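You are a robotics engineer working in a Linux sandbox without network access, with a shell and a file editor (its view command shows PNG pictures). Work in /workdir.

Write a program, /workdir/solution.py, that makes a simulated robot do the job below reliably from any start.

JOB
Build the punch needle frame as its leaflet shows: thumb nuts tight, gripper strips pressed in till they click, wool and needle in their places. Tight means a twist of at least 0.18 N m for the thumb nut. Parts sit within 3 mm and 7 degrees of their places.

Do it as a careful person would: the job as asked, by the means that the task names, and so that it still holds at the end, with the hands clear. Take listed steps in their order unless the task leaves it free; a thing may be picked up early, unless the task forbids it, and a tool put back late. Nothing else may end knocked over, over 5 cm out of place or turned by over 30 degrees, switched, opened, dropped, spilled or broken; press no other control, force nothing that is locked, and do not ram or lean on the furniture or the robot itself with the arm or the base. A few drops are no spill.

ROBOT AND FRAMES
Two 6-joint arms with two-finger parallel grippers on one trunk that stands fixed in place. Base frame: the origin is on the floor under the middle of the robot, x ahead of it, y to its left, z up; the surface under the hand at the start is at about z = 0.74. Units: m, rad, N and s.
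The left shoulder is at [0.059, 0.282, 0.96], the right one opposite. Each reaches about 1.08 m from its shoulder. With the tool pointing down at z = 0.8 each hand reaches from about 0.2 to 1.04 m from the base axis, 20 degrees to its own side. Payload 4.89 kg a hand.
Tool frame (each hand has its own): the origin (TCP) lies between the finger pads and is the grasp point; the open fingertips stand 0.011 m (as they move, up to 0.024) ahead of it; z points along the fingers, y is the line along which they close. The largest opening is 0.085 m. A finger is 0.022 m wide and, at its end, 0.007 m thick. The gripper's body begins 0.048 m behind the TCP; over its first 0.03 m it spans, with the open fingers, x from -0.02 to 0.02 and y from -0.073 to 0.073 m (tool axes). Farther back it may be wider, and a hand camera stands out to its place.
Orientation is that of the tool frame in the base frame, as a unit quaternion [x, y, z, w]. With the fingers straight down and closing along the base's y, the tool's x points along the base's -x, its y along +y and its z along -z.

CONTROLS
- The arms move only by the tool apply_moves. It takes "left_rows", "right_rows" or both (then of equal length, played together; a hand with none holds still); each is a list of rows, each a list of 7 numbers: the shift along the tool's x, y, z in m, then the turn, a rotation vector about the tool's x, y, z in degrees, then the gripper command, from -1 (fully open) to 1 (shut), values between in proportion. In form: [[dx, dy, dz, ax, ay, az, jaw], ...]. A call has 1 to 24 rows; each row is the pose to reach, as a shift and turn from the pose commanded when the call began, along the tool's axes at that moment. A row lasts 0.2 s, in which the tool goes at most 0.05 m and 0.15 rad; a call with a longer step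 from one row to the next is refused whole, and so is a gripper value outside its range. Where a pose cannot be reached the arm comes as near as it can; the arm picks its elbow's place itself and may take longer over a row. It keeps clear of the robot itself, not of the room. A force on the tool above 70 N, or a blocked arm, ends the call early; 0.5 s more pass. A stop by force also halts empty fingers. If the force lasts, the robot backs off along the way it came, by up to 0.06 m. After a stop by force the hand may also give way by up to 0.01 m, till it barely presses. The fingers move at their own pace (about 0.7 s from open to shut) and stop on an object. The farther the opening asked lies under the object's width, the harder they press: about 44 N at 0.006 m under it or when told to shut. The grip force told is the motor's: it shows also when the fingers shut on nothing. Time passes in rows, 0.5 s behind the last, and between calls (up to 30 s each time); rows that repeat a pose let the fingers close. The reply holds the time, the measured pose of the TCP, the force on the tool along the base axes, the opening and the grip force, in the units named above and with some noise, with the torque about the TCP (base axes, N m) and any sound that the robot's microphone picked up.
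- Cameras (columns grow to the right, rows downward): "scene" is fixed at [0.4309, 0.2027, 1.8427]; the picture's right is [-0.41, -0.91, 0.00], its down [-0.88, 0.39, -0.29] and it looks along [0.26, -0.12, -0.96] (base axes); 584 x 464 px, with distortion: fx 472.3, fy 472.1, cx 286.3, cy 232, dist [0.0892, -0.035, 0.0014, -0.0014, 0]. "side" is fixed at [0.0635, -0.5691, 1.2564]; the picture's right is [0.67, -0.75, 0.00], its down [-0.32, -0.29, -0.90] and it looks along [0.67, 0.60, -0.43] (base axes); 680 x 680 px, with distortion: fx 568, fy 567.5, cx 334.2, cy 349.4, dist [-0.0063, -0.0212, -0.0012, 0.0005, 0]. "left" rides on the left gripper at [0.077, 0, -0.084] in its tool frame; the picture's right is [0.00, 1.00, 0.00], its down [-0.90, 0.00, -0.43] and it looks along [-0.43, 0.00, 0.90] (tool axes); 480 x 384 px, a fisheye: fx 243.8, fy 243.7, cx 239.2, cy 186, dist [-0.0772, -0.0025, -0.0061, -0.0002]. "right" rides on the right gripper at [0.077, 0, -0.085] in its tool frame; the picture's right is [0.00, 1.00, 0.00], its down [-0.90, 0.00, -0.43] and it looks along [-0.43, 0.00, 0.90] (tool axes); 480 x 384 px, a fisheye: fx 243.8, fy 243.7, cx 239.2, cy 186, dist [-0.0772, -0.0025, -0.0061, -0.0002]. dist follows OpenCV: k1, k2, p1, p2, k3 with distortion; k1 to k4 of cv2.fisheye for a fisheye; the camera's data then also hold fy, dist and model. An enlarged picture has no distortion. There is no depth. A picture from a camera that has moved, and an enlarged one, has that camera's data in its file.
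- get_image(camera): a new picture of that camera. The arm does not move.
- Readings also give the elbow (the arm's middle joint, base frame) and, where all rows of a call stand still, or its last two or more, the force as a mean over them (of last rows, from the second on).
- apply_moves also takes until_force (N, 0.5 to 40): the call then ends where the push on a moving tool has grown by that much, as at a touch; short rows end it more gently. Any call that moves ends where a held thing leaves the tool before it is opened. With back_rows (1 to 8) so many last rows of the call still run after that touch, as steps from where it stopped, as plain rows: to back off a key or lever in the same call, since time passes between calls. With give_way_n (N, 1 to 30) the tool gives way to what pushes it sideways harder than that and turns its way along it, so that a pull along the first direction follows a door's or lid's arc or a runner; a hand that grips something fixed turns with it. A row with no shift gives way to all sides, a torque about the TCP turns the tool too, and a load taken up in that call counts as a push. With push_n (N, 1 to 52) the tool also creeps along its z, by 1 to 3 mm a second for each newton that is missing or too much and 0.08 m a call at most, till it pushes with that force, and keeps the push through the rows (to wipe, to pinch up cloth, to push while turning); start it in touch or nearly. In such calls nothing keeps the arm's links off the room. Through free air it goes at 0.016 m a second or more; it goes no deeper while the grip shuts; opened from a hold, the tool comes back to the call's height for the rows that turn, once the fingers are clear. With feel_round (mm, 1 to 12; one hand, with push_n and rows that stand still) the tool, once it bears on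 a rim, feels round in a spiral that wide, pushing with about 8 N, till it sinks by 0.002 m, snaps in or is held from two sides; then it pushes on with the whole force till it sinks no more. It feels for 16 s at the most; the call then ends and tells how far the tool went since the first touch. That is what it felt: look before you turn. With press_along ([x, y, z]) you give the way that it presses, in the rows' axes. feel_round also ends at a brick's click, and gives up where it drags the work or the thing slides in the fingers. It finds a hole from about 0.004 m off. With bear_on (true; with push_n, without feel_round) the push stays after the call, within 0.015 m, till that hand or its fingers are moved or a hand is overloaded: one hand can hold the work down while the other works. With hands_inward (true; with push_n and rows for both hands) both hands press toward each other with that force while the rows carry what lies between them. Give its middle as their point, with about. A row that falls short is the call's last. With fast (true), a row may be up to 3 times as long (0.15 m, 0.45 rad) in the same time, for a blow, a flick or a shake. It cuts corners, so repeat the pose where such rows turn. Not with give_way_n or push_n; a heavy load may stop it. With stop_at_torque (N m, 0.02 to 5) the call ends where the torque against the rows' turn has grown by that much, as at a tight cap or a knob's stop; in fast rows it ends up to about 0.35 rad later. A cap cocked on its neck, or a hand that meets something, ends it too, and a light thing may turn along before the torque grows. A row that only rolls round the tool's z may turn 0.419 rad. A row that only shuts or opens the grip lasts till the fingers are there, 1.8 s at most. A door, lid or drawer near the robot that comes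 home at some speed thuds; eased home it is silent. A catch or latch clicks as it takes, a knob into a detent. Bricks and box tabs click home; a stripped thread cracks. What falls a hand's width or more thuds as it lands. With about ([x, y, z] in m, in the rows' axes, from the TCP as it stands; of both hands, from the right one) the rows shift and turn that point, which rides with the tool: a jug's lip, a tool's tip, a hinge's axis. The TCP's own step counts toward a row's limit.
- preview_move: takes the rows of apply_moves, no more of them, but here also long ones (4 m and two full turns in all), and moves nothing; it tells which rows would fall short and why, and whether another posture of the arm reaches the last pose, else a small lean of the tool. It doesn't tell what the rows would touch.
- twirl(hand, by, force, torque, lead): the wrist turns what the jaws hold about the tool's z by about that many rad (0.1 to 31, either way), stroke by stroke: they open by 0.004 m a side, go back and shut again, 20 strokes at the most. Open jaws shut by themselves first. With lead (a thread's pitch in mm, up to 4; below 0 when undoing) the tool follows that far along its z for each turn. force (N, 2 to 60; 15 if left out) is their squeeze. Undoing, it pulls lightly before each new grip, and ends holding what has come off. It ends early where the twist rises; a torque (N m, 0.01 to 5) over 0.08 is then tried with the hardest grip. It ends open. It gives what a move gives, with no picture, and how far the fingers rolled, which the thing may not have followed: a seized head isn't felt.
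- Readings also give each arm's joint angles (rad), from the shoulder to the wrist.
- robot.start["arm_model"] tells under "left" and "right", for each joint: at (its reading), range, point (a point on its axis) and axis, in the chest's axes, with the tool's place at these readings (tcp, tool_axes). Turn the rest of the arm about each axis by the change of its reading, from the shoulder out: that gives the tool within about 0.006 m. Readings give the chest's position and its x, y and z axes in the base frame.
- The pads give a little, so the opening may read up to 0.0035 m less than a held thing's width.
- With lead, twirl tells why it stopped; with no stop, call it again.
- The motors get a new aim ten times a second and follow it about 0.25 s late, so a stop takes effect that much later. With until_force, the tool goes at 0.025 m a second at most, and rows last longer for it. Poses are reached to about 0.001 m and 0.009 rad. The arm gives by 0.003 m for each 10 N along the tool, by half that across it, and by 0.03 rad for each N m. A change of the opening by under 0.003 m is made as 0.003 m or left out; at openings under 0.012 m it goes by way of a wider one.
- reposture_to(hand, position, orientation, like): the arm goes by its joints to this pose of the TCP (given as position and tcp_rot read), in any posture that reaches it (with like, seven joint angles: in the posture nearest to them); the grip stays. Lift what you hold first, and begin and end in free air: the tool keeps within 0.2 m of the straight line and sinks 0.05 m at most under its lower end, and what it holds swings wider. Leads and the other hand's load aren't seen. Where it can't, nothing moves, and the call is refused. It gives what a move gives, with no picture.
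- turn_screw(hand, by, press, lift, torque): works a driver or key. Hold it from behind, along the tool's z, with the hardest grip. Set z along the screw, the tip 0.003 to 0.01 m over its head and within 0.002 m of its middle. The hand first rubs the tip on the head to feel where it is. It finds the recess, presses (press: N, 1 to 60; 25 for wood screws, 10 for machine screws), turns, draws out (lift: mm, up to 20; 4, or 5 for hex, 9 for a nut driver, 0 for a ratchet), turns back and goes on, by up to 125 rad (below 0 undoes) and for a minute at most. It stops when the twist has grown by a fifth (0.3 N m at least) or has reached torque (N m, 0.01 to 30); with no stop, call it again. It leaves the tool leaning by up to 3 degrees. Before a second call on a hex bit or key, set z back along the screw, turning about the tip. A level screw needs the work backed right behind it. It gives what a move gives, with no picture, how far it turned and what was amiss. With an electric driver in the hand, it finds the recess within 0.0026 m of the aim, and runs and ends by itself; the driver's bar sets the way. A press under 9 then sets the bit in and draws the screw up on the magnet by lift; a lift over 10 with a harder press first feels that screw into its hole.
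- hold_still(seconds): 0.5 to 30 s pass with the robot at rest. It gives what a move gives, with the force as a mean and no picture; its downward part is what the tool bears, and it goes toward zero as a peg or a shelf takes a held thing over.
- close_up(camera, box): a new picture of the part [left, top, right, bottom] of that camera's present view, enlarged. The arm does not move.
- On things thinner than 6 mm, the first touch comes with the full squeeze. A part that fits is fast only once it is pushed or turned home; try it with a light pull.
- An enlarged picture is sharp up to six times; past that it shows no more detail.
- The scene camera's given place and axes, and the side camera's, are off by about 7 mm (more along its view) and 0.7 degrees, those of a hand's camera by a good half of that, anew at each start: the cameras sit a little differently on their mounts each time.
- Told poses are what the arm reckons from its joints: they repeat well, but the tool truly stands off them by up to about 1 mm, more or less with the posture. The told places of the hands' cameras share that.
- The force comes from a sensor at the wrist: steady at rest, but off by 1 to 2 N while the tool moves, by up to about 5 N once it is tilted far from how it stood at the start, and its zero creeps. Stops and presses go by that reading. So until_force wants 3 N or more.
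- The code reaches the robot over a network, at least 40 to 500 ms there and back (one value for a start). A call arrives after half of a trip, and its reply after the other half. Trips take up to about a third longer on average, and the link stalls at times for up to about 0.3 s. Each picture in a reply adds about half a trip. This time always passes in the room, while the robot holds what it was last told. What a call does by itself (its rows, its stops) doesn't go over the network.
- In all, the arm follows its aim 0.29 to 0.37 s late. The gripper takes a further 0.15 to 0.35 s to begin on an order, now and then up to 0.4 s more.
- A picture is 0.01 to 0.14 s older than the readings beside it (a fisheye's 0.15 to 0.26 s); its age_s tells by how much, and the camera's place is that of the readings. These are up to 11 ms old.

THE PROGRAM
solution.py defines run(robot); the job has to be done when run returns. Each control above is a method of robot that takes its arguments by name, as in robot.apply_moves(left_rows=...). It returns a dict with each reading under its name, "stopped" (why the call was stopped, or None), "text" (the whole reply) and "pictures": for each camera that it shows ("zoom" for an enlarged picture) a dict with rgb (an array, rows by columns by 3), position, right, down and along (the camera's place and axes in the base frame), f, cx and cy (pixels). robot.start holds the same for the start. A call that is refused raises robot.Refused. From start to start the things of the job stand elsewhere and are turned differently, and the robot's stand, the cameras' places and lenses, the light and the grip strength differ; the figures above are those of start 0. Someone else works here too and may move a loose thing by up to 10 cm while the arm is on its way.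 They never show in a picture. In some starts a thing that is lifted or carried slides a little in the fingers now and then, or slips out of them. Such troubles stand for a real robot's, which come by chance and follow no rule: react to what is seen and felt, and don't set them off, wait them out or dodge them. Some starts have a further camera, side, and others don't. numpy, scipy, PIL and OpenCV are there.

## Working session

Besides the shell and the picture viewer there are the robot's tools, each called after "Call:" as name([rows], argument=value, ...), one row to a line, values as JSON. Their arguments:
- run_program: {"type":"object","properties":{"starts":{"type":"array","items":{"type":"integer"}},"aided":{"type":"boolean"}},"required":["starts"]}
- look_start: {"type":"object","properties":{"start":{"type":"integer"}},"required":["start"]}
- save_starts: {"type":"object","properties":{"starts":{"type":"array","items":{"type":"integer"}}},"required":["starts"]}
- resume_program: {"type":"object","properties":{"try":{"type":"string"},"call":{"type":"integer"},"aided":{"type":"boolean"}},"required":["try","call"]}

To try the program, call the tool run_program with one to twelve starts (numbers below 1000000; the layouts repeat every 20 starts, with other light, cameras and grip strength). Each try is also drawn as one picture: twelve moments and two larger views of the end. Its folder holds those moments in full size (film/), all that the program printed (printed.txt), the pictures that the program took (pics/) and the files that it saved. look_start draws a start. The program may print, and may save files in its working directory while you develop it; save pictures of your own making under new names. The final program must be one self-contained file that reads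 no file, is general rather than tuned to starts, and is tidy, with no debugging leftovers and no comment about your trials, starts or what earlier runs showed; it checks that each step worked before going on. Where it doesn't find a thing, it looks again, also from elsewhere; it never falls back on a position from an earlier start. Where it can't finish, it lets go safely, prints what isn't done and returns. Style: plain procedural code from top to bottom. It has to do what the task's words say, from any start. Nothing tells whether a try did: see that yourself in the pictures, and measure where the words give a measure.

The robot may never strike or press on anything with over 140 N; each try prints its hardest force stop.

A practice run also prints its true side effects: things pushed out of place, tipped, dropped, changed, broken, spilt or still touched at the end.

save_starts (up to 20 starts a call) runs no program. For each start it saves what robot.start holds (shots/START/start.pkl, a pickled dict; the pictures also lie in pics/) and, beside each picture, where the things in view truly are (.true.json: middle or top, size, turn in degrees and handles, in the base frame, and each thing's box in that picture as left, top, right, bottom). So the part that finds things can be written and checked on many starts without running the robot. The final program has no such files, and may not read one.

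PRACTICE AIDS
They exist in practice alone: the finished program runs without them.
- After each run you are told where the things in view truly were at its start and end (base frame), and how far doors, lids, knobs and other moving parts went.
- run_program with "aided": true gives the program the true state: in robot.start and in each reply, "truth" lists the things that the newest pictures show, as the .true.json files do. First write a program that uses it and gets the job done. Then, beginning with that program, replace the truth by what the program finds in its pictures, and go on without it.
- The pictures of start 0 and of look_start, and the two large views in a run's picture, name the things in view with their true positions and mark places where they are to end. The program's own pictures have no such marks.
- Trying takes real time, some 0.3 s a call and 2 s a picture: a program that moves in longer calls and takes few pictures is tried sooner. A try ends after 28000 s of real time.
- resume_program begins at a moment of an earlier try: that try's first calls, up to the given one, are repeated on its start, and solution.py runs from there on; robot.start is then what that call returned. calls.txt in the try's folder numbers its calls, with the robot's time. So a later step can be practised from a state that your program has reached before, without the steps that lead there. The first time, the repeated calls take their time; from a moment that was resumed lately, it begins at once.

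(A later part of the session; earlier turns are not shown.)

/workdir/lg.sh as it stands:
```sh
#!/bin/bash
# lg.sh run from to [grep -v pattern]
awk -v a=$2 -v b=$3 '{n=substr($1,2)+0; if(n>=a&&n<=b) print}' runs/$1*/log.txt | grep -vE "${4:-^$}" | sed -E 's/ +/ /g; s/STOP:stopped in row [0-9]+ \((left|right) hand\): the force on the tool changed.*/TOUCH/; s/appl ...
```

```bash
cd /workdir && sed -n 262,285p src/p2_see.py; cat src/p3_plan.py
```

```text
            found += [(scores[i], shifted(T, shifts[i])) for i in np.argsort(-scores)[:40] if scores[i] > 0.25]
    best, tried = [], []
    for score, T in sorted(found, key=lambda pair: -pair[0]):
        if len(best) < 10 and all(norm((T - S)[:3, 3]) > 4 * step or (T * S)[:3, :3].sum() < 2.7 for S in tried):
            tried.append(T)
            if all(sunk_in(dict(kind=kind, pose=T), other) < 0.35 for other in named(*HOLDS)):
                best.append((score, T))
    return best


def upset_guesses(picture, name, around, radius):
    """The guesses for an upset thing, also as it would come to rest along the same line of sight."""
    kind, eye = KINDS[name], eye_of(picture)[:3, 3]
    for score, T in guesses(picture, name, around, radius, True):
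        rested, middle = come_to_rest(kind, T), put(T, kind["middle"])
        lift = (put(rested, kind["middle"]) - middle)[2]
        if lift > -0.015:
            yield score, T
        if abs(lift) > 0.002:
            nearer = (eye - middle) * lift / (eye - middle)[2]
            yield score, come_to_rest(kind, shifted(T, nearer * [1, 1, 0]))
            yield score, shifted(rested, nearer * [1, 1, 0])


# ---------------------------------------------------------------- planning

# Where a part may be held: the point (mm), the axis across which the fingers close (3 is from corner to corner),
# the width there, and how far the fingertips may reach past the point.
RAIL_HOLDS = [((x, 0, 10), 1, 30, (7, 3, -1)) for x in (0, -35, 35, -65, 65)]
RAIL_HOLDS += [((x, 0, 10), 2, 20, (10, 4)) for x in (0, -35, 35)]
STRIP_HOLDS = [((x, 0, z), axis, width, (4, 2, -1.5))
               for x in (0, -16, 16, -32, 32, -58, 58) for z, axis, width in ((7, 1, 12), (8, 2, 16))]
HOLDS = {
    "leg": [((0, 0, z), 1, 26, (14, 8, 2)) for z in (80, 55, 32)] + [((0, 0, z), 3, 36, (9, 3)) for z in (80, 55)],
    "spindle": [((0, 0, z), 1, 10, (12, 2, -2)) for z in (70, 45, 14)],
    "needle": [((0, 0, 100), 1, 20, (18,)), ((0, 0, 72), 1, 21, (8, 2)), ((0, 0, 42), 1, 20.5, (8, 2))],
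    "wool": [((0, 0, 23), 1, 54, (12, 6))],
    "nut": [((0, 0, 10), axis, 27, (7, 4, 1)) for axis in (1, 0)],
    "long rail": RAIL_HOLDS, "short rail": RAIL_HOLDS, "long strip": STRIP_HOLDS, "short strip": STRIP_HOLDS,
}
# How deep each part goes onto or into its place.
DEPTHS = {"leg": 0.018, "spindle": 0.019, "needle": 0.036, "wool": 0.066, "nut": 0.008,
          "long rail": 0.034, "short rail": 0.024, "long strip": 0.005, "short strip": 0.005}
SETTING_DOWN, MID_TABLE = 0.02, (0.55, 0.03)
# How far above its place a part stands before it is turned or pressed home.
PROUD = {"nut": 0.006, "long strip": 0.0014, "short strip": 0.0014}


def hover(depth):
    """The height over a place from which a part is aimed at it."""
    return max(depth + 0.02, 0.038)


@lru_cache
def grasps_of(name):
    """The tool poses in a part's frame that hold it, with their widths and what speaks against each."""
    kind, found = KINDS[name], []
    pad = grid(np.linspace(-0.01, 0.01, 6), [0], np.linspace(-0.029, -0.001, 15))
    for (point, axis, width, bites), tilt, flip in itertools.product(HOLDS[name], np.arange(24), (0, np.pi)):
        point, width = np.array(point) / 1000, width / 1000
        across = ((0, 0, np.pi / 2), (0, 0, 0), (np.pi / 2, 0, 0), (0, 0, np.pi / 4))[axis]
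        at = pose(point, across) @ DOWN @ pose(turn=(0, tilt * np.pi / 12, 0))
        for bite in bites:
            tips = at @ flat(0, 0, bite / 1000, flip)
            grasp = tips @ pose((0, 0, -fingertip(width)))
            cover = (distances(kind["own"], put(tips, pad)).min(0) < 0).mean()
            if cover > 0.06 and clearance(kind["own"], grasp, gripper_balls(width + 0.006), 0.002) >= 0.002:
                lever = norm(np.cross(point - kind["middle"], UP))
                low = abs(point[2] - HOLDS[name][0][0][2] / 1000)
                found.append((grasp, width, 0.6 * (1 - min(cover / 0.35, 1)) + 6 * lever + 2 * low + (axis == 3)))
    return [np.array(column) for column in zip(*found)]


def twins(thing, T):
    """The poses in which the thing is the same as at T."""
    folds = thing["kind"]["folds"]
    return [T @ flat(0, 0, 0, 2 * np.pi * k / folds) for k in range(folds)]


def rate_grasps(hand, thing, T, lift, grasps=None):
    """For each grasp, with the thing at T or a twin of it: the least cost (inf if the hand cannot
    come there and rise by lift), with that twin and the opening to come and go with.
    Grasps that are given are taken already, and need less room to spare."""
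    poses, widths, _ = grasps or grasps_of(thing["name"])
    needed = 0.0002 if grasps else 0.001
    costs, choices = np.full(len(poses), np.inf), [None] * len(poses)
    room = obstacles(thing)
    around = near(room, T[:3, 3], 0.3)
    with_it = near(obstacles(thing, [(thing["kind"]["solids"], T)]), T[:3, 3], 0.3)
    for twin in twins(thing, T):
        tools = twin @ poses
        spare, roll, _, joints = posture(hand, tools)
        spare = np.minimum(spare, posture(hand, shifted(tools, lift * UP))[0])
        lean = np.arccos(np.clip(-tools[:, 2, 2], -1, 1))
        ease = lean + 0.04 * roll ** 2 + 25 * np.maximum(0.012 - spare, 0)
        for k in np.flatnonzero((spare > needed) & (lean < 1.1) & (ease < costs)):
            if arm_clearance(room, joints[k:k + 1])[0] < 0.01:
                continue
            shut = clearance(around, tools[k], gripper_balls(widths[k]), 0.003)
            for slack in (0.006, 0.003, 0.0017) if shut > needed else ():
                balls, gap = gripper_balls(widths[k] + 2 * slack), shut
                for height in (0, 0.015, 0.04, 0.07):
                    if gap > needed:
                        gap = clearance(with_it, shifted(tools[k], min(height, lift) * UP), balls, gap)
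                cost = ease[k] + 300 * (0.003 - gap) + 40 * (0.006 - slack) + 0.6 * (slack < 0.003)
                if gap > needed and cost < costs[k]:
                    costs[k], choices[k] = cost, (twin, widths[k] + 2 * slack)
                if gap >= shut:
                    break
    return costs, choices


def meeting(giver, thing, first, second):
    """A pose for a part in the air at which both hands can hold it with those grasps, or None."""
    between = unit(second[:3, 2] - first[:3, 2]) * HANDS[giver]
    onto_y = pose(turn=unit(np.cross(between, [0, 1, 1e-6])) * np.arccos(np.clip(between[1], -1, 1)))
    centre, packed = named("base")[0]["pose"][:3, 3], obstacles(thing)
    options = []
    for height, yaw, spin in itertools.product((0.9, 0.96, 1.02), (0, -0.4, 0.4), np.arange(18) * np.pi / 9):
        T = flat(0, 0, 0, yaw) @ pose(turn=(0, spin, 0)) @ onto_y
        T = shifted(T, [centre[0] - 0.16, 0.05, height] - put(T, (first + second)[:3, 3] / 2))
        options.append((abs(yaw) + 10 * height + (T @ first)[2, 2] + (T @ second)[2, 2], T))
    for _, T in sorted(options, key=lambda pair: pair[0]):
        if clearance(packed, T, thing["kind"]["balls"], 0.03) < 0.03:
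            continue
        for hand, grasp in ((giver, first), (OTHER[giver], second)):
            tools = np.array([T @ grasp, T @ grasp @ pose((0, 0, -0.07))])
            spare, _, _, joints = posture(hand, tools)
            if (spare.min() < 0.01 or tools[0, 2, 2] > 0.05 or arm_clearance(packed, joints).min() < 0.02
                    or clearance(packed, tools[0], gripper_balls(0.04), 0.02) < 0.02):
                break
        else:
            return T
    return None


def can_share(first, first_width, second, second_width):
    """Whether a second hand can come in, hold on and let the first one go."""
    if first[:3, 2] @ second[:3, 2] > 0.26:
        return False
    blocks = pack([(gripper(first_width + extra), first) for extra in (0, 0.012)])
    return all(clearance(blocks, second @ pose((0, 0, -back)), gripper_balls(second_width + extra), 0.003) >= 0.003
               for back, extra in ((0, 0), (0, 0.012), (0.02, 0.012), (0.04, 0.012)))


def route(thing, goal, depth, passing=False, picks=None):
    """The cheapest way to take a thing to the goal, in one hand or passing it to the other; or None."""
    poses, widths, flaws = grasps_of(thing["name"])
    picks = picks or {hand: rate_grasps(hand, thing, thing["pose"], 0.05) for hand in HANDS}
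    puts = {hand: rate_grasps(hand, thing, goal, hover(depth) + 0.005)[0] + flaws for hand in HANDS}
    options = []
    for hand, (costs, _) in picks.items():
        if passing:
            in_line = np.abs(poses[:, :3, 2] @ poses[:, :3, 2].T)
            totals = (costs + flaws)[:, None] + puts[OTHER[hand]] + 1 + 1.5 * in_line
        else:
            totals = np.where(np.eye(len(costs)), costs + puts[hand], np.inf)
        options += [(totals[i, j], hand, i, j) for i, j in zip(*np.nonzero(totals < np.inf))]
    for cost, hand, i, j in sorted(options)[:4000]:
        if not passing or (can_share(poses[i], widths[i], poses[j], widths[j])
                           and meeting(hand, thing, poses[i], poses[j]) is not None):
            twin, opening = picks[hand][1][i]
            return dict(cost=cost, hand=hand, twin=twin, opening=opening, grasp=poses[i], width=widths[i],
                        second=(poses[j], widths[j]) if passing else None, goal=goal, depth=depth)
    return None


def resting_places(thing, rest=None):
    """Poses, with their depths, where a thing can be put down for a while; mid-table ones first."""
    kind, base, packed = thing["kind"], named("base")[0], obstacles(thing)
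    if thing["name"] == "leg" and rest is None:
        for x, y in CORNERS:
            T = base["pose"] @ flat(x / 1000, y / 1000, -0.018)
            if not any(norm((leg["pose"] - T)[:2, 3]) < 0.02 for leg in named("leg")):
                yield T, DEPTHS["leg"]
    rest = kind["rests"][1 if thing["name"] in ("leg", "spindle", "needle") else 0] if rest is None else rest
    places = []
    framed = any("rail" in t["name"] for t in riders(base))
    for holder in named(*FIXTURES[framed:]):
        slab = holder["kind"]["solids"][0]
        for x, y, yaw in grid(*[np.arange(-3, 4) * half / 3.5 for half in slab[3:5]], (0, np.pi / 2)):
            T = holder["pose"] @ flat(x, y, slab[2] + slab[5], yaw) @ rest
            if (np.abs(put(inv(holder["pose"]) @ T, kind["hull"])[:, :2]) < slab[3:5] - 0.014).all():
                places.append(T)
    balls = kind["balls"]
    for T in sorted(places, key=lambda T: norm(T[:2, 3] - MID_TABLE)):
        if clearance(packed, shifted(T, 0.02 * UP), balls, 0.018) >= 0.018 and all(
                clearance(pack([(t["kind"]["solids"], t["pose"])]), T, balls, 0.018) >= 0.018
                for t in things if t is not thing and t["name"] not in FIXTURES):
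            yield T, SETTING_DOWN


def plan(thing, goal):
    """The next carry that gets a thing to the goal: straight there, by way of a resting place
    that both hands reach, or from hand to hand; failing these, one that brings it nearer. None if there is none."""
    picks = {hand: rate_grasps(hand, thing, thing["pose"], 0.05) for hand in HANDS}
    if all(costs.min() == np.inf for costs, _ in picks.values()):
        return None
    depth = DEPTHS[thing["name"]]
    ways = [route(thing, goal, depth, picks=picks)]
    for passing in (False, True):
        if passing and not any(ways):
            ways.append(route(thing, goal, depth, True, picks))
        for place, place_depth in itertools.islice(resting_places(thing), 4):
            if any(way and way["cost"] < 1.6 for way in ways) or (passing and any(ways)):
                break
            first = route(thing, place, place_depth, passing, picks)
            before, thing["pose"] = thing["pose"], place
            then = first and route(thing, goal, depth)
            thing["pose"] = before
            if then:
                ways.append(dict(first, cost=first["cost"] + then["cost"] + 0.6))
    for rest in thing["kind"]["rests"] * (not any(ways)):
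        for place, place_depth in itertools.islice(resting_places(thing, rest), 4):
            if norm(place[:2, 3] - MID_TABLE) < norm(middle_of(thing)[:2] - MID_TABLE) - 0.05:
                ways.append(route(thing, place, place_depth, picks=picks))
    return min(filter(None, ways), key=lambda way: way["cost"], default=None)


def finger_on(thing, shift=(0, 0, 0), alongs=(0, -0.3, 0.3), asides=(0, -0.003, 0.003, -0.006, 0.006)):
    """The hand and the tool pose with which shut fingertips bear on a thing's top, and can move by shift; or None.
    They may be off its middle by those shares of its length, and aside."""
    hull, packed, balls = put(thing["pose"], thing["kind"]["hull"]), obstacles(thing), gripper_balls(0)
    length, corners, options = length_of(thing), np.vstack([shell(block, 0.05) for block in gripper(0)[:2]]), []
    for along, aside, lean, yaw in itertools.product(alongs, asides, LEANS, COMPASS):
        point = middle_of(thing) + along * thing["kind"]["size"] * length
        point[2] = hull[norm((hull - point)[:, :2], axis=1) < 0.015, 2].max()
        T = pose(turn=lean) @ flat(0, 0, 0, yaw + np.arcsin(length[1])) @ DOWN
        tips = put(T, corners)
        T = shifted(T, point + aside * np.cross(UP, length) - tips[tips[:, 2] < tips[:, 2].min() + 1e-4].mean(0))
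        cost = norm(lean) * (1 + 500 * abs(aside)) + abs(along) + 20 * abs(aside)
        options += [(cost + np.dot(apart(aim[hand], T), (0.3, 0.03)), hand, T) for hand in HANDS]
    for _, hand, T in sorted(options, key=lambda option: option[0]):
        sliding = [T, *slide(T, shifted(T, shift), 0.012)]
        way = np.array([shifted(S, height * UP) for S in sliding for height in (0, 0.04)])
        spare, roll, _, joints = posture(hand, way)
        if (spare.min() > 0.005 and np.abs(roll).max() < 2.4 and arm_clearance(packed, joints).min() > 0.01
                and all(clearance(packed, S, balls, 0.002) >= 0.002 for S in way)):
            return hand, T
    return None


def plan_slide(thing):
    """For a thing that the fingers cannot get around: the hand, its pose on the thing, and the shift
    that slides it to where they can. None if there is no such way."""
    start, packed, balls = thing["pose"], obstacles(thing), thing["kind"]["balls"]
    front = min(put(t["pose"], t["kind"]["hull"])[:, 0].min() for t in named(*FIXTURES))
    axes = np.array([length_of(thing), np.cross(UP, length_of(thing))])
    sizes = (np.array([0, 20, 40, 60, 90, 120]), np.array([0, 3, 6, 10, 15, 22, 40, 70]))
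    shifts = grid(*[np.unique([-size, size]) / 1000 for size in sizes]) @ axes
    ways = []
    for shift in sorted(shifts, key=norm)[1:]:
        path, middle = slide(start, shifted(start, shift), 0.005), middle_of(thing) + shift
        if (middle[0] < front or np.ptp(floor_at(np.array([middle, middle - shift])))
                or any(clearance(packed, shifted(T, 0.003 * UP), balls, 0) < -0.0005 for T in path)):
            continue
        cost = min(rate_grasps(hand, thing, path[-1], 0.05)[0].min() for hand in HANDS)
        finger = cost < np.inf and finger_on(thing, shift)
        if finger:
            ways.append((cost + 3 * norm(shift), (*finger, shift)))
        if len(ways) > 7:
            break
    return min(ways, key=lambda way: way[0])[1] if ways else None


def plan_room(thing, holder):
    """As plan_slide, for easing a tray away, once, from a thing that is wedged beside it."""
    local, half = put(inv(holder["pose"]), middle_of(thing))[:2], holder["kind"]["hull"].max(0)[:2]
    side = np.argmax(np.abs(local) - half)
    shift = -0.03 * np.sign(local[side]) * holder["pose"][:3, side]
    others = [(t["kind"]["solids"], t["pose"]) for t in things if not is_over(holder, middle_of(t))]
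    free = distances(pack(others), put(shifted(holder["pose"], shift), holder["kind"]["hull"])).min() > 0.002
    finger = free and not holder["trouble"] and 0 < abs(local[side]) - half[side] < 0.03 and finger_on(holder, shift)
    return (*finger, shift) if finger else None
```

```bash
cd /workdir && cat src/p0_shapes.py
```

```text
"""Builds the punch needle frame of the leaflet with two arms, guided by the hand cameras.

Poses are 4 x 4 matrices in the robot's base frame. Every thing is a set of simple blocks, which
serve both to find it in a picture and to keep the hands clear of it.
"""
import itertools
from contextlib import suppress
from functools import lru_cache

import cv2
import numpy as np
from numpy.linalg import inv, norm
from scipy.optimize import least_squares, linprog
from scipy.spatial.transform import Rotation


class Setback(Exception):
    """A step did not come out as planned."""


# ---------------------------------------------------------------- geometry

def pose(place=(0, 0, 0), turn=(0, 0, 0)):
    """A pose from its place and its rotation vector."""
    T = np.eye(4)
    T[:3, :3] = Rotation.from_rotvec(turn).as_matrix()
    T[:3, 3] = place
    return T


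def flat(x, y, z, yaw=0.0):
    """An upright pose."""
    return pose((x, y, z), (0, 0, yaw))


def put(T, points):
    """Points of the frame T, in the frame around it."""
    return np.asarray(points, float) @ T[:3, :3].T + T[:3, 3]


def turn_of(T):
    return Rotation.from_matrix(T[..., :3, :3]).as_rotvec()


def shifted(T, shift):
    T = T.copy()
    T[..., :3, 3] += shift
    return T


def turned(T, turn, about):
    """The pose after a turn (base axes) about a point."""
    return pose(about, turn) @ shifted(T, -np.asarray(about))


def unit(v):
    return v / np.maximum(norm(v, axis=-1, keepdims=True), 1e-12)


def grid(*axes):
    """All combinations of the values, one in each row."""
    return np.stack(np.meshgrid(*axes, indexing="ij"), -1).reshape(-1, len(axes))


def box(length, width, bottom, top, x=0, y=0):
    """A block, from sizes in mm: its middle, its half sizes in m, and 0 for square."""
    return np.array([x, y, (bottom + top) / 2, length / 2, width / 2, (top - bottom) / 2, 0]) / 1000


def rod(across, bottom, top, x=0, y=0, tapering_to=None):
    """An upright round block: as a box, with the lower and upper radius, and 1 for round."""
    return box(across, tapering_to or across, bottom, top, x, y) + [0, 0, 0, 0, 0, 0, 1]


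def lathe(*profile):
    """The round blocks of a turned part, from pairs of diameter and height in mm."""
    return [rod(d0, z0, z1, tapering_to=d1) for (d0, z0), (d1, z1) in zip(profile, profile[1:]) if z1 > z0]


def pack(bodies):
    """The blocks of (blocks, pose) pairs as arrays of middles, axes, half sizes and roundness."""
    blocks = np.vstack([b for b, _ in bodies])
    half, is_round = blocks[:, 3:6].copy(), blocks[:, 6] > 0
    half[is_round, :2] = half[is_round, :2].mean(1, keepdims=True)
    return (np.vstack([put(T, b[:, :3]) for b, T in bodies]),
            np.vstack([np.tile(T[:3, :3], (len(b), 1, 1)) for b, T in bodies]), half, is_round)


def largest(triples):
    return np.maximum(np.maximum(triples[..., 0], triples[..., 1]), triples[..., 2])


def distances(packed, points):
    """How far each point lies outside each block; negative inside."""
    middle, axes, half, is_round = packed
    local = np.abs((points - middle[:, None]) @ axes)
    local[is_round, :, 0] = norm(local[is_round, :, :2], axis=-1)
    local[is_round, :, 1] = 0
    over = local - half[:, None]
    return np.sqrt(np.maximum(over, 0) ** 2 @ np.ones(3)) + np.minimum(largest(over), 0)


def near(packed, point, radius):
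    """The blocks within radius of a point."""
    keep = distances(packed, np.reshape(point, (1, 3)))[:, 0] < radius
    return tuple(a[keep] for a in packed)


def hidden(packed, points, eye, skin):
    """Which points the blocks, thinned by skin, hide from the eye."""
    middle, axes, half, is_round = packed
    half = np.maximum(half[:, None] - skin, 1e-5)
    start, ray = (points - middle[:, None]) @ axes, (eye - points) @ axes + 1e-12
    a, b = (-half - start) / ray, (half - start) / ray
    enter, leave = np.minimum(a, b), np.maximum(a, b)
    s, r = start[is_round, :, :2], ray[is_round, :, :2]
    square = (r * r).sum(-1)
    mid = -(s * r).sum(-1) / square
    chord = np.sqrt(np.maximum(mid ** 2 - ((s * s).sum(-1) - half[is_round, :, 0] ** 2) / square, 0))
    enter[is_round, :, :2], leave[is_round, :, :2] = (mid - chord)[..., None], (mid + chord)[..., None]
    return (np.minimum(-largest(-leave), 1) > np.maximum(largest(enter), 0)).any(0)


def shell(block, spacing, inset=0.0):
    """Points on the faces of a block, moved inward by inset."""
    half = np.maximum(block[3:6] - inset, 1e-6)
    counts = np.ceil(2 * half / spacing - 0.01).astype(int) + 1
    points = grid(*[np.linspace(-1, 1, n) for n in counts])
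    points = points[np.abs(points).max(1) == 1]
    if block[6]:
        rim = np.abs(points[:, :2]).max(1, keepdims=True)
        radius = np.interp(points[:, 2:], [-1, 1], half[:2])
        return block[:3] + np.c_[unit(points[:, :2]) * rim * radius, points[:, 2] * half[2]]
    return block[:3] + points * half


def stroke(a, b, spacing):
    """Points along a straight edge, each with the edge's direction."""
    count = max(2, round(norm(b - a) / spacing))
    along = (np.arange(count)[:, None] + 0.5) / count
    return np.c_[a + along * (b - a), np.tile(unit(b - a), (count, 1))]


def block_edges(block, spacing):
    """Points, directions and outward directions along the edges of a block."""
    middle, half, found = block[:3], block[3:6], []
    if block[6]:
        for side, radius in zip((-1, 1), half[:2]):
            angles = np.linspace(0, 2 * np.pi, max(16, int(6.3 * radius / spacing)), endpoint=False)
            out = np.c_[np.cos(angles), np.sin(angles), 0 * angles]
            up = np.array([0, 0, side])
            found.append(np.c_[middle + radius * out + up * half[2], np.cross(up, out), out, 0 * out + up])
        return np.vstack(found)
    for axis, sign_v, sign_w in itertools.product(range(3), (-1, 1), (-1, 1)):
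        u, v, w = np.roll(np.eye(3), -axis, 0) * [[1], [sign_v], [sign_w]]
        line = stroke(middle + (v + w - u) * half, middle + (v + w + u) * half, spacing)
        found.append(np.c_[line, np.tile(np.r_[v, w], (len(line), 1))])
    return np.vstack(found)


WOOD = ((0.03, -0.02, -0.25), (0.1, 0.14, 0.7))


def model(solids, holes=(), tint=WOOD, folds=2, tumbles=(), rims=None):
    """A kind of thing. tint: its log red/green, blue/green and green against the base's wood,
    and their spreads. folds: in how many turns about its z it is the same. tumbles: how it may lie
    when upset. rims: the only edges of a smoothly turned part, as diameters and heights."""
    solids = np.array(solids)
    own = pack([(solids, np.eye(4))])
    hull = np.vstack([shell(b, 0.012) for b in solids])
    size = np.ptp(hull, axis=0).max()
    spacing = np.clip(size / 80, 0.0012, 0.003)
    edges = np.vstack([block_edges(b, spacing) for b in solids])
    for a, b in ((1, -1), (-1, 1)):
        beside = edges[:, :3] + 3e-4 * (a * edges[:, 6:9] + b * edges[:, 9:])
        edges = edges[distances(own, beside).min(0) > 0]
    if rims:
        edges = np.vstack([np.split(block_edges(rod(across, z, z), spacing), 2)[0] for across, z in rims])
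    skin = np.vstack([shell(b, np.clip(size / 30, 0.003, 0.01 if size > 0.28 else 0.005)) for b in solids])
    skin = skin[norm(skin[:, None] - edges[:, :3], axis=-1).min(1) > 0.002]
    skin = skin[(distances(own, skin) < 1e-4).sum(0) <= 1]
    for hole in holes:
        rim = block_edges(hole, spacing / 2)
        edges = np.vstack([edges, rim[np.abs(rim[:, 2] - hole[2]) > hole[5] - 1e-6]])
        skin = skin[distances(pack([(hole[None], np.eye(4))]), skin)[0] > 0.001]
    rests = []
    for turn in ((0, 0, 0), *tumbles):
        lying = put(pose(turn=turn), hull)
        low, high = lying.min(0), lying.max(0)
        rests.append(pose((*-(low + high)[:2] / 2, -low[2]), turn))
    return dict(solids=solids, own=own, hull=hull, balls=np.c_[hull, 0 * hull[:, 0]], size=size, spacing=spacing,
                edges=edges[:, :6], skin=skin, core=np.vstack([shell(b, size / 12, 0.0015) for b in solids]),
                tint=np.array(tint), folds=folds, rests=rests, middle=(hull.min(0) + hull.max(0)) / 2)


def tray(length, width, height):
    walls = [box(5, width, 0, height, x=s * (length - 5) / 2) for s in (-1, 1)]
    walls += [box(length - 10, 5, 0, height, y=s * (width - 5) / 2) for s in (-1, 1)]
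    return model([box(length - 10, width - 10, 0, 6), *walls])


# ---------------------------------------------------------------- the kit

TABLE = 0.74
UP = np.array([0, 0, 1.0])
TOPPLED = ((0, np.pi / 2, 0),)
ROLLED = ((np.pi / 2, 0, 0), (np.pi, 0, 0))
CORNERS = [(x, y) for y in (85, -85) for x in (-147, 83)]
SPINDLE_HOLE, NEEDLE_HOLDER = (135, 60), (135, -60)
SOCKETS = [("leg", flat(x, -0.085, 0.01)) for x in (-0.108, -0.036, 0.036, 0.108)]
SOCKETS += [("spindle", flat(0.1, 0.015, 0.009)), ("needle", flat(0.1, -0.03, 0.01))]
LOOSE_PARTS = {"wool": 1, "nut": 4, "long strip": 2, "short strip": 2, "long rail": 2, "short rail": 2}
FIXTURES = ("base", "wide tray", "narrow tray")
TEAL = ((-0.6, 0.3, -0.5), (0.2, 0.14, 0.7))
KINDS = {
    "base": model([box(340, 220, -24, 0), rod(28, 0, 22, *NEEDLE_HOLDER)],
                  [box(20.7, 20.7, -18, 0, x, y) for x, y in CORNERS]
                  + [rod(10.5, -19, 0, *SPINDLE_HOLE), rod(10.5, 0, 22, *NEEDLE_HOLDER)],
                  tint=((0, 0, -0.1), (0.22, 0.25, 0.9)), folds=1),
    "wide tray": tray(310, 250, 15.5),
    "narrow tray": tray(342, 80.5, 14),
    "rack": model([box(260, 36, 6, 28, 0, -85), box(28, 28, 6, 28, 100, 15), box(28, 28, 6, 46, 100, -30)]),
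    "leg": model([box(20, 20, 0, 18), box(26, 26, 18, 92), rod(6, 92, 126)],
                 tint=((0.12, -0.11, -0.3), (0.09, 0.13, 0.6)), folds=4, tumbles=TOPPLED),
    "spindle": model([rod(10, 0, 85)], tint=((0.08, 0.02, -0.95), (0.1, 0.16, 0.55)), folds=12, tumbles=TOPPLED),
    "long rail": model([box(260, 30, 0, 10), box(200, 30, 10, 20)],
                       [box(157, 13, 14, 20), rod(7.5, 0, 10, -115), rod(7.5, 0, 10, 115)],
                       tint=((0.13, -0.1, -0.42), (0.09, 0.12, 0.6)), tumbles=ROLLED),
    "short rail": model([box(140, 30, 0, 10), box(200, 30, 10, 20)],
                        [box(96, 13, 14, 20), rod(7.5, 10, 20, -85), rod(7.5, 10, 20, 85)],
                        tint=((0.31, -0.22, -0.75), (0.11, 0.22, 0.6)), tumbles=ROLLED),
    "nut": model([rod(18, 0, 4), rod(27.6, 4, 16)], [rod(6.5, 0, 16)],
                 tint=((-0.12, 0.28, -1.15), (0.14, 0.2, 0.6)), folds=12, tumbles=ROLLED),
    "stud": model(lathe((6, 112.5), (6, 125), (4, 126)), tint=((0, 0, 0), (9, 9, 9)), rims=((6, 125), (4, 126))),
    "long strip": model([box(155, 12, 0, 14)], tint=TEAL, tumbles=ROLLED[:1]),
    "short strip": model([box(95, 12, 0, 14)], tint=TEAL, tumbles=ROLLED[:1]),
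    "wool": model(lathe((46, 0), (54, 4), (54, 37), (44, 42)), [rod(13.7, 0, 42)],
                  tint=((0.57, -0.28, -0.65), (0.18, 0.28, 0.6)), folds=12, tumbles=TOPPLED),
    "needle": model(lathe((1.5, 0), (3.3, 6), (3.3, 22), (5, 22), (9.3, 26), (9.3, 35.5), (13.7, 35.5), (20.2, 41),
                          (18.7, 53), (21, 75), (17.9, 102), (20.3, 112.5), (13.6, 118.7)),
                    tint=((0.03, -0.9, -0.05), (0.13, 0.42, 0.6)), folds=12, tumbles=TOPPLED, rims=[(13.6, 118.7)]),
}

# ---------------------------------------------------------------- what is known of the room

things, lost = [], []  # the things whose poses are known; parts that have gone astray


def add(name, T):
    """A new thing. hand and grip tell who holds it and how, origin where it was taken from; seat is
    its pose on the base once it is mounted, ideal the pose that it is meant to have there.
    A stray is an unclear find of a search, and may be a mistake as long as it has not been held."""
    things.append(dict(name=name, kind=KINDS[name], pose=T, hand=None, grip=None, seat=None, ideal=None,
                       origin=T, trouble=0, stray=False))
    return things[-1]


def forget(thing):
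    things[:] = [t for t in things if t is not thing]


def lose(thing):
    """Notes that a part is no longer where it was thought to be."""
    forget(thing)
    lost.append(thing)


def named(*names):
    return [t for t in things if t["name"] in names]


def riders(thing):
    """What is mounted on a thing."""
    return [t for t in things if t["seat"] is not None] if thing["name"] == "base" else []


def move(thing, T):
    """Gives a thing a new pose, with what is mounted on it."""
    thing["pose"] = T
    for rider in riders(thing):
        rider["pose"] = T @ rider["seat"]


def held_by(hand):
    return next((t for t in things if t["hand"] == hand), None)


def middle_of(thing):
    return put(thing["pose"], thing["kind"]["middle"])


def length_of(thing):
    """The level direction in which a thing lies; for one that stands, straight ahead."""
    length = thing["pose"][:3, 2 if thing["kind"]["folds"] > 2 else 0]
    return unit(length * [1, 1, 0] * np.copysign(1, length[0])) if abs(length[2]) < 0.7 else np.array([1.0, 0, 0])


def obstacles(left_out=None, more=()):
    """The table, the leaflet that leans behind the base, and the things that are not held."""
    bodies = [(box(4000, 4000, -100, 0)[None], flat(0, 0, TABLE)), *more]
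    for base in named("base"):
        bodies.append((box(560, 20, 0, 320, y=10)[None], base["pose"] @ pose((0, 0.13, -0.024), (-0.47, 0, 0))))
    return pack(bodies + [(t["kind"]["solids"], t["pose"]) for t in things if not t["hand"] and t is not left_out])


def is_over(fixture, points):
    """Which points lie over the floor of a tray, or over the base."""
    slab = fixture["kind"]["solids"][0]
    return (np.abs(put(inv(fixture["pose"]), points)[..., :2]) < slab[3:5]).all(-1)


def floor_at(points):
    """The height of the table, tray floor or base under each point."""
    heights = np.full(len(points), TABLE)
    for fixture in named(*FIXTURES):
        heights[is_over(fixture, np.c_[points[:, :2], heights])] = TABLE + 2 * fixture["kind"]["solids"][0, 5]
    return heights


def top_at(points, reach):
    """The height of the highest thing within reach of each point, studs and other thin parts aside."""
    middle, axes, half, is_round = pack([(t["kind"]["solids"], t["pose"]) for t in things if not t["hand"]])
    tops = (middle[:, 2] + (np.abs(axes[:, 2]) * half).sum(1)) * (half[:, 0] > 0.006)
    is_near = distances((middle * [1, 1, 0], axes, half, is_round), points * [1, 1, 0]) < reach
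    return (tops[:, None] * is_near).max(0)


def come_to_rest(kind, T):
    """The pose of a thing that is laid, as at T, on whatever there is at about that height or below."""
    points, middle = put(T, np.vstack([kind["hull"], kind["edges"][::2, :3]])), put(T, kind["middle"])
    packed, ground = near(obstacles(), middle, kind["size"]), floor_at(points)
    for height in np.arange(TABLE + 0.007, points[:, 2].min() + 0.045, 0.002) if len(packed[0]) else ():
        ground[distances(packed, np.c_[points[:, :2], 0 * ground + height]).min(0) < 0] = height + 0.001
    arms = np.c_[0 * ground + 1, (points - middle)[:, :2]]
    lift, dx, dy = linprog([1, 0, 0], -arms, points[:, 2] - ground, bounds=[(-1, 1), (-0.5, 0.5), (-0.5, 0.5)]).x
    return shifted(turned(T, (dy, -dx, 0), middle), lift * UP)


def sunk_in(thing, other):
    """How much of a thing would lie inside another."""
    points = put(inv(other["pose"]) @ thing["pose"], thing["kind"]["core"])
    return (distances(other["kind"]["own"], points).min(0) < 0).mean()


def has_room(thing):
    """Whether a thing can be where it seems to be, beside the things that are known."""
    in_socket = thing["pose"][2, 2] > 0.9 and thing["name"] in dict(SOCKETS)
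    return all(max(sunk_in(thing, t), sunk_in(t, thing)) < 0.2 for t in things
               if t is not thing and not (in_socket and t["name"] == "rack"))
```

```bash
cd /workdir && cp -r src src_ctx8 && cat dev/h.py && cat dev/show.py && W=170 ./lg.sh 028_start114 265 330 | head -120
```

```text
# ======== development harness ========
import pickle,time,base64,zlib,sys,builtins,traceback
np.set_printoptions(precision=1,suppress=True,linewidth=200)
LOGF=open('log.txt','w'); N=[0]; PICS=[]; T0=time.time()
def log(*a): builtins.print('[%d]'%N[0],*a,file=LOGF,flush=True)
def print(*a):
    log(*a)
    if not str(a[0]).startswith(' '): builtins.print('[%d]'%N[0],*a)
_call=call
def call(control,**a):
    N[0]+=1
    r=_call(control,**a)
    h=a.get('hand') or ('left' if 'left_rows' in a else 'right')
    opts={k:v for k,v in a.items() if 'rows' not in k and k not in('box','camera','press_along')}
    if control!='close_up':
        skip=('left_','right_','chest','clock','left ','right ')
        extra=[l for l in r['text'].split('\n') if l.strip() and (not l.startswith(skip)) and 'allow' not in l and 'stops so far' not in l]
        if opts or r['stopped'] or extra or VERBOSE or norm(r[h+'_contact_force'])>8:
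            log('     .',control,h,opts,'p',tool[h][:3,3]*1e3,'F',r[h+'_contact_force'],'M',r[h+'_wrist_torque'],'w %.1f g %.0f'%(1e3*r[h+'_opening'],r[h+'_grip_force']),'STOP:'+r['stopped'][:150] if r['stopped'] else '',' / '.join(extra)[:400])
    return r
VERBOSE=False
_snap=snap
def snap(*a,**k):
    p=_snap(*a,**k); q={k:v for k,v in p.items() if k not in('smooth','maps','rgb','free')}
    q.update(n=N[0],jpg=cv2.imencode('.png',p['rgb'])[1],free=cv2.imencode('.png',p['free'])[1],tool=tool[p['hand']].copy(),by=sys._getframe(1).f_code.co_name+'<'+sys._getframe(2).f_code.co_name,things=state_things(),fits=[],mount=mount[p['hand']].copy(),wood=dict(wood))
    p['rec']=q; PICS.append(q); return p
def state_things(): return [{k:v for k,v in t.items() if k!='kind'} for t in things]
def logged(f):
    def g(pictures,thing,*a,**k):
        b=thing['pose']; fr=sys._getframe(1); who=fr.f_code.co_name; s=f(pictures,thing,*a,**k)
        if who=='measure': who=fr.f_back.f_code.co_name
        if who not in('spot','survey','settle','<listcomp>') and not (who in ('reconsider','relocate') and f.__name__=='refit'):
            fr=tool[thing['hand']] if thing.get('hand') else np.eye(4); m=thing['kind']['middle']
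            log('    fit',who,thing['name'],'%.2f'%s,'d',fr[:3,:3].T@(put(thing['pose'],m)-put(b,m))*1e3,np.round(fr[:3,:3].T@turn_of(thing['pose']@inv(b))*1e3).astype(int),'at',thing['pose'][:3,3]*1e3,np.round(thing.get('ripples',[]),1) if who=='examine' and 'ripples' in thing else '')
            for p in pictures:
                if 'rec' in p: p['rec']['fits'].append((thing['name'],thing['pose'].copy(),float(s)))
        return s
    return g
refit=logged(refit); settle=logged(settle)
def _init(self,m): Exception.__init__(self,m); log('    !',m)
Setback.__init__=_init
_trim=trim
def trim(hand,target,about=None):
    e=lambda:(tool[hand]@inv(target)); ab=target[:3,3] if about is None else about
    b=((put(e(),ab)-ab)*1e3,turn_of(e())*1e3); _trim(hand,target,about); log('    trim',*b,'->',(put(e(),ab)-ab)*1e3,turn_of(e())*1e3)
_plan=plan
def plan(thing,goal):
    t=time.time(); w=_plan(thing,goal)
    if w: T=w['twin']@w['grasp']; log('  plan',thing['name'],w['hand'],'pass' if w['second'] else '','' if w['goal'] is goal else 'relay','cost %.2f lean %d open %.0f'%(w['cost'],np.degrees(np.arccos(-T[2,2].clip(-1,1)))+.5,w['opening']*1e3),'grasp',w['grasp'][:3,3]*1e3,'%.0fs'%(time.time()-t))
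    return w
_close_on=close_on
def close_on(hand,thing,*a):
    try: _close_on(hand,thing,*a)
    finally: log('    closed w %.1f g %.0f'%(readings[hand+'_opening']*1e3,readings[hand+'_grip_force']),readings[hand+'_contact_force'])
_tighten=tighten
def tighten(hand,nut):
    n=N[0]; _tighten(hand,nut); log('    tight',readings[hand+'_wrist_torque'],readings[hand+'_contact_force'],'calls',N[0]-n)
def checkpoint(i):
    cams={h:{k:(v if k!='rgb' else v[:,:,:0]) for k,v in link['cameras'][h].items()} for h in HANDS}
    pickle.dump(dict(i=i,n=N[0],things=state_things(),mount=mount,wood=wood,aim=aim,jaws=jaws,cameras=cams,clicks=clicks,readings={k:v for k,v in readings.items() if k not in('pictures','truth','arm_model')}),open('ck%02d.pkl'%i,'wb')); log('CHECKPOINT',i,'%.0fs'%(time.time()-T0))
def restore(robot,blob):
    S=pickle.loads(zlib.decompress(base64.b64decode(blob))); link.update(robot=robot,cameras=S['cameras']); N[0]=S['n']
    things[:]=[dict({'stray':False,'ideal':None,'trouble':0,'origin':t['pose']},**t,kind=KINDS[t['name']]) for t in S['things']]
    for d,k in((mount,'mount'),(wood,'wood'),(aim,'aim'),(jaws,'jaws'),(readings,'readings')): d.update(S[k])
    clicks[:]=S.get('clicks',[]); note(robot.start); return S['i']
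RESUME=None; LAST=99
def run(robot):
    try:
        first=0
        if RESUME: first=restore(robot,RESUME)
        else:
            prepare(robot)
            for h in HANDS: log(h,mount[h][:3,3]*1e3,turn_of(mount[h])*1e3)
            log('survey',[(t['name'],round(float(t["quality"]),2)) for t in things if "quality" in t])
        seats=[p for S in STEPS for p in S]
        global advance
        _adv=advance; done=[first]
        def advance(name,ideal):
            if fresh[0]: checkpoint(done[0]); fresh[0]=False
            log('==',done[0],name); ok=_adv(name,ideal)
            if ok: done[0]+=1; fresh[0]=True
            return ok
        fresh=[True]
        for S in STEPS:
            todo=missing(S)[:max(0,LAST+1-done[0])]
            do_step(todo)
            if missing(todo): print('LEFT',[n for n,_ in missing(todo)]); break
        checkpoint(99); print('DONE',done[0],'%.0fs'%(time.time()-T0))
        for h in HANDS: park(h)
    except Setback as e: print('GAVE UP',e)
    except Exception: log(traceback.format_exc()); raise
    finally: pickle.dump(PICS,open('pics.pkl','wb'))
_work_in=work_in
def work_in(hand,thing,goal):
    a=still_to_go(thing,goal); _work_in(hand,thing,goal); log('   lower',thing['name'],'%.1f -> %.1f'%(a*1e3,still_to_go(thing,goal)*1e3))
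_tap_on=tap_on
def tap_on(hand,thing,goal,s):
    a=still_to_go(thing,goal); n=N[0]; o=(thing['pose']-goal)[:3,3]*1e3; _tap_on(hand,thing,goal,s); log('   tap %.1f -> %.1f taps %d'%(a*1e3,still_to_go(thing,goal)*1e3,(N[0]-n)//2),o,(thing['pose']-goal)[:3,3]*1e3)
_confirm0=confirm
def confirm(hand,thing,felt):
    try: _confirm0(hand,thing,felt)
    finally: log('   confirm',thing['name'],felt,np.array(misplacement(thing,thing['ideal']))*1e3)
#!/usr/bin/env python3
"""show.py run n1 n2 ... : pictures of these calls with the best (green) and first (magenta) fits; -r raw; -a all things"""
import sys,glob,pickle; sys.path.insert(0,'/workdir/dev')
from core import *
import core
def pics(run): return pickle.load(open(glob.glob('/workdir/runs/%s*/pics.pkl'%run)[0],'rb'))
def revive(q):
    p=dict(q); p['rgb']=cv2.imdecode(q['jpg'],1); p['free']=cv2.imdecode(q['free'],0); p['maps']={}; p['smooth']=cv2.GaussianBlur(p['rgb'].astype(np.float32),(0,0),0.7)
    mount[p['hand']]=q['mount']; things[:]=[dict(t,kind=KINDS[t['name']]) for t in q['things']]; tool[p['hand']]=q['tool']
    if 'wood' in q: wood.update(q['wood'])
    return p
def over(im,p,name,T,col,s):
    S=inv(eye_of(p))@T; e=outline(KINDS[name],inv(S)[:3,3]); at=pixels(p,put(S,e[:,:3]))
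    for x,y in at:
        if abs(x)<2000 and abs(y)<2000: cv2.circle(im,(int((x+.5)*s),int((y+.5)*s)),1,col,-1)
def sheet(ims,cols,f='/tmp/s.png'):
    h=max(i.shape[0] for i in ims); w=max(i.shape[1] for i in ims); ims=[cv2.copyMakeBorder(i,0,h-i.shape[0],0,w-i.shape[1],0) for i in ims]
    while len(ims)%cols: ims.append(0*ims[0])
    cv2.imwrite(f,np.vstack([np.hstack(ims[i:i+cols]) for i in range(0,len(ims),cols)])[:,:,::-1])
if __name__=='__main__':
    P=pics(sys.argv[1]); ims=[]; ns=[int(a) for a in sys.argv[2:] if a.isdigit()]; s=1 if len(ns)>2 else 1.4
    for n in ns:
        q=min(P,key=lambda q:abs(q['n']-n)); p=revive(q); im=cv2.resize(p['rgb'],None,fx=s,fy=s)
        if '-a' in sys.argv:
            for t in things: over(im,p,t['name'],t['pose'],(0,255,255),s)
        if '-r' not in sys.argv:
            for name in {f[0] for f in q['fits']}-({'base'} if '-b' not in sys.argv else set()):
                F=[f for f in q['fits'] if f[0]==name]; over(im,p,name,max(F,key=lambda f:f[2])[1],(0,255,0),s)
        cv2.putText(im,'%d %s %s'%(q['n'],q['by'],' '.join('%.2f'%f[2] for f in q['fits'][:3])),(4,16),0,0.5,(255,255,0),1); ims.append(im)
    sheet(ims,min(3,len(ims)) if len(ims)!=4 else 2)
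def ck(run,i):
    S=pickle.load(open(glob.glob('/workdir/runs/%s*/ck%02d.pkl'%(run,i))[0],'rb')); things[:]=[dict(t,kind=KINDS[t['name']]) for t in S['things']]
    for d,k in((mount,'mount'),(wood,'wood'),(aim,'aim'),(jaws,'jaws'),(readings,'readings')): d.update(S[k])
    tool.update(aim); return S
[265] fit check_base base 0.86 d [ 0.3 -0.2 0.3] [0 0 2] at [856.4 160.8 764.3] 
[265] fit confirm long rail 0.81 d [-0.5 1.3 0.3] [0 0 2] at [771.3 195.1 839.1] 
[265] confirm long rail True [1.4 0.3 1.7]
[265] CHECKPOINT 7 839s
[265] == 7 short rail
[269] fit examine short rail 0.92 d [1.2 1. 0.4] [ 0 0 -3] at [749. 417.3 746.4] 
[269] plan short rail left cost 0.00 lean 0 open 42 grasp [-0. 0. 30.4] 1s
[272] fit take_hold short rail 0.99 d [ 0.3 -0.4 -0.1] [0 0 0] at [749.3 416.9 745.9] 
[275] trim [-0.2 0.4 0.2] [2. 4. 6.1] -> [ 0.4 -0.5 0.1] [ 2. 4. -3.9]
[276] . left {'until_force': 5.0} p [749.1 416.9 775.5] F [0.2, 0.0, 0.1] M [-0.01, 0.0, 0.01] w 41.6 g 0 
[277] closed w 30.1 g 34 [0.6, 0.1, 0.5]
[278] . left {'until_force': 8} p [749. 416.8 825.5] F [0.6, 0.1, -0.7] M [-0.03, 0.08, 0.01] w 30.1 g 34 
[279] fit check_grip short rail 0.18 d [-0. 0.3 0. ] [0 0 0] at [749.1 416.9 795.1] 
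[279] fit check_grip short rail 0.43 d [-8.8 0.6 -3.1] [ 0 -4 3] at [757.9 417.4 798.2] 
[279] fit check_grip short rail 0.41 d [-8.7 0.8 -4.5] [ 0 -25 0] at [758. 417.5 799.6] 
[282] fit check_grip short rail 0.41 d [-0. 0.4 0. ] [0 0 0] at [855.8 78.5 882.3] 
[282] fit check_grip short rail 0.61 d [-1.8 0.5 1.7] [ 0 -56 2] at [858.1 78.5 880.7] 
[283] fit check_base base 0.77 d [ 1.1 1. -0.1] [0 0 3] at [857.5 161.8 763.9] 
[286] trim [0.4 0.4 0.7] [-0.2 -6.8 -3.6] -> [0.2 0.3 0.2] [-0. 1.2 2.4]
[287] . left {'until_force': 5.0} p [847.5 77.5 861.5] F [0.5, -0.1, 2.0] M [0.0, -0.07, 0.02] w 30.1 g 35 
[288] fit check_grip short rail 0.32 d [0.4 0.1 0. ] [0 0 0] at [856.5 78.8 831.9] 
[288] fit check_grip short rail 0.59 d [-1.2 -0.7 -6.1] [ -1 -323 7] at [861.6 77.9 838.4] 
[289] . left {'push_n': 10, 'feel_round': 3} p [845.6 74.4 809.7] F [3.2, 0.4, 7.1] M [-0.09, 0.19, 0.02] w 30.1 g 34 the left tool went since the first touch: [-0.0016, 
[291] . left {'until_force': 5.0} p [844.6 74.5 809.4] F [0.7, -0.1, 4.7] M [-0.08, 0.04, 0.0] w 30.1 g 35 
[292] fit check_grip short rail 0.44 d [ 0.3 -0.1 0. ] [0 0 0] at [858.5 74.7 786.4] 
[292] fit check_grip short rail 0.53 d [-0.6 -0.4 3.1] [ 0 -60 2] at [859.7 74.4 783.4] 
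[292] lower short rail -6.5 -> -20.9
[298] fit check_base base 0.75 d [-0.4 -0.6 0.4] [ 0 0 -5] at [857.1 161.2 764.4] 
[298] fit confirm short rail 0.39 d [ 1.5 -0.5 0. ] [ 0 0 -52] at [857.5 77.7 838.9] 
[298] fit confirm short rail 0.45 d [2.3 7.3 4.1] [-41 -54 -83] at [858.8 85. 843. ] 
[298] ! the short rail does not sit in its place
[298] confirm short rail False [ 1.6 0. 52.5]
[298] Setback: the short rail does not sit in its place.
[300] fit check_base base 0.70 d [-0.7 0.3 0.3] [0 1 1] at [856.4 161.5 764.3] 
[303] fit relocate wide tray 1.00 d [0. 0. 0.2] [0 0 0] at [ 765. -181.2 740.6] 
[306] fit relocate narrow tray 1.00 d [ 0. -0. -0.] [0 0 0] at [670.6 157.6 740. ] 
[308] fit relocate wide tray 1.00 d [-0. 0. 0.2] [0 0 0] at [747.4 503.2 740.8] 
[308] == 7 short rail
[312] fit examine short rail 0.17 d [-0.8 0.3 -0.2] [ 0 0 -17] at [856.7 78. 838.7] 
[312] fit examine short rail 0.20 d [-1.3 -0.2 -3.9] [ -2 15 -13] at [856.1 77.4 835. ] 
[315] fit relocate wide tray 1.00 d [0. 0. 0.2] [0 0 0] at [ 765. -181.4 740.7] 
[318] fit relocate narrow tray 1.00 d [ 0. -0. -0.] [0 0 0] at [670.8 157.6 739.9] 
[320] fit relocate wide tray 1.00 d [-0. 0. 0.2] [0 0 0] at [747.7 503.2 740.9] 
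[326] fit examine short rail 0.16 d [-1.5 -0.6 0. ] [ 0 0 -27] at [916.6 63.3 818.6] 
[326] fit examine short rail 0.24 d [-2.6 -0.7 -0.4] [-17 -30 -25] at [915.4 63.2 818.3] 
```

```bash
cd /workdir && python3 dev/show.py 028_start114 279 282 288 292 298; ls runs/028_start114 | head -40
```

```text
calls.txt
ck00.pkl
ck01.pkl
ck02.pkl
ck03.pkl
ck04.pkl
ck05.pkl
ck06.pkl
ck07.pkl
ck08.pkl
ck99.pkl
film
film.png
log.txt
pics
pics.pkl
printed.txt
solution.py
```

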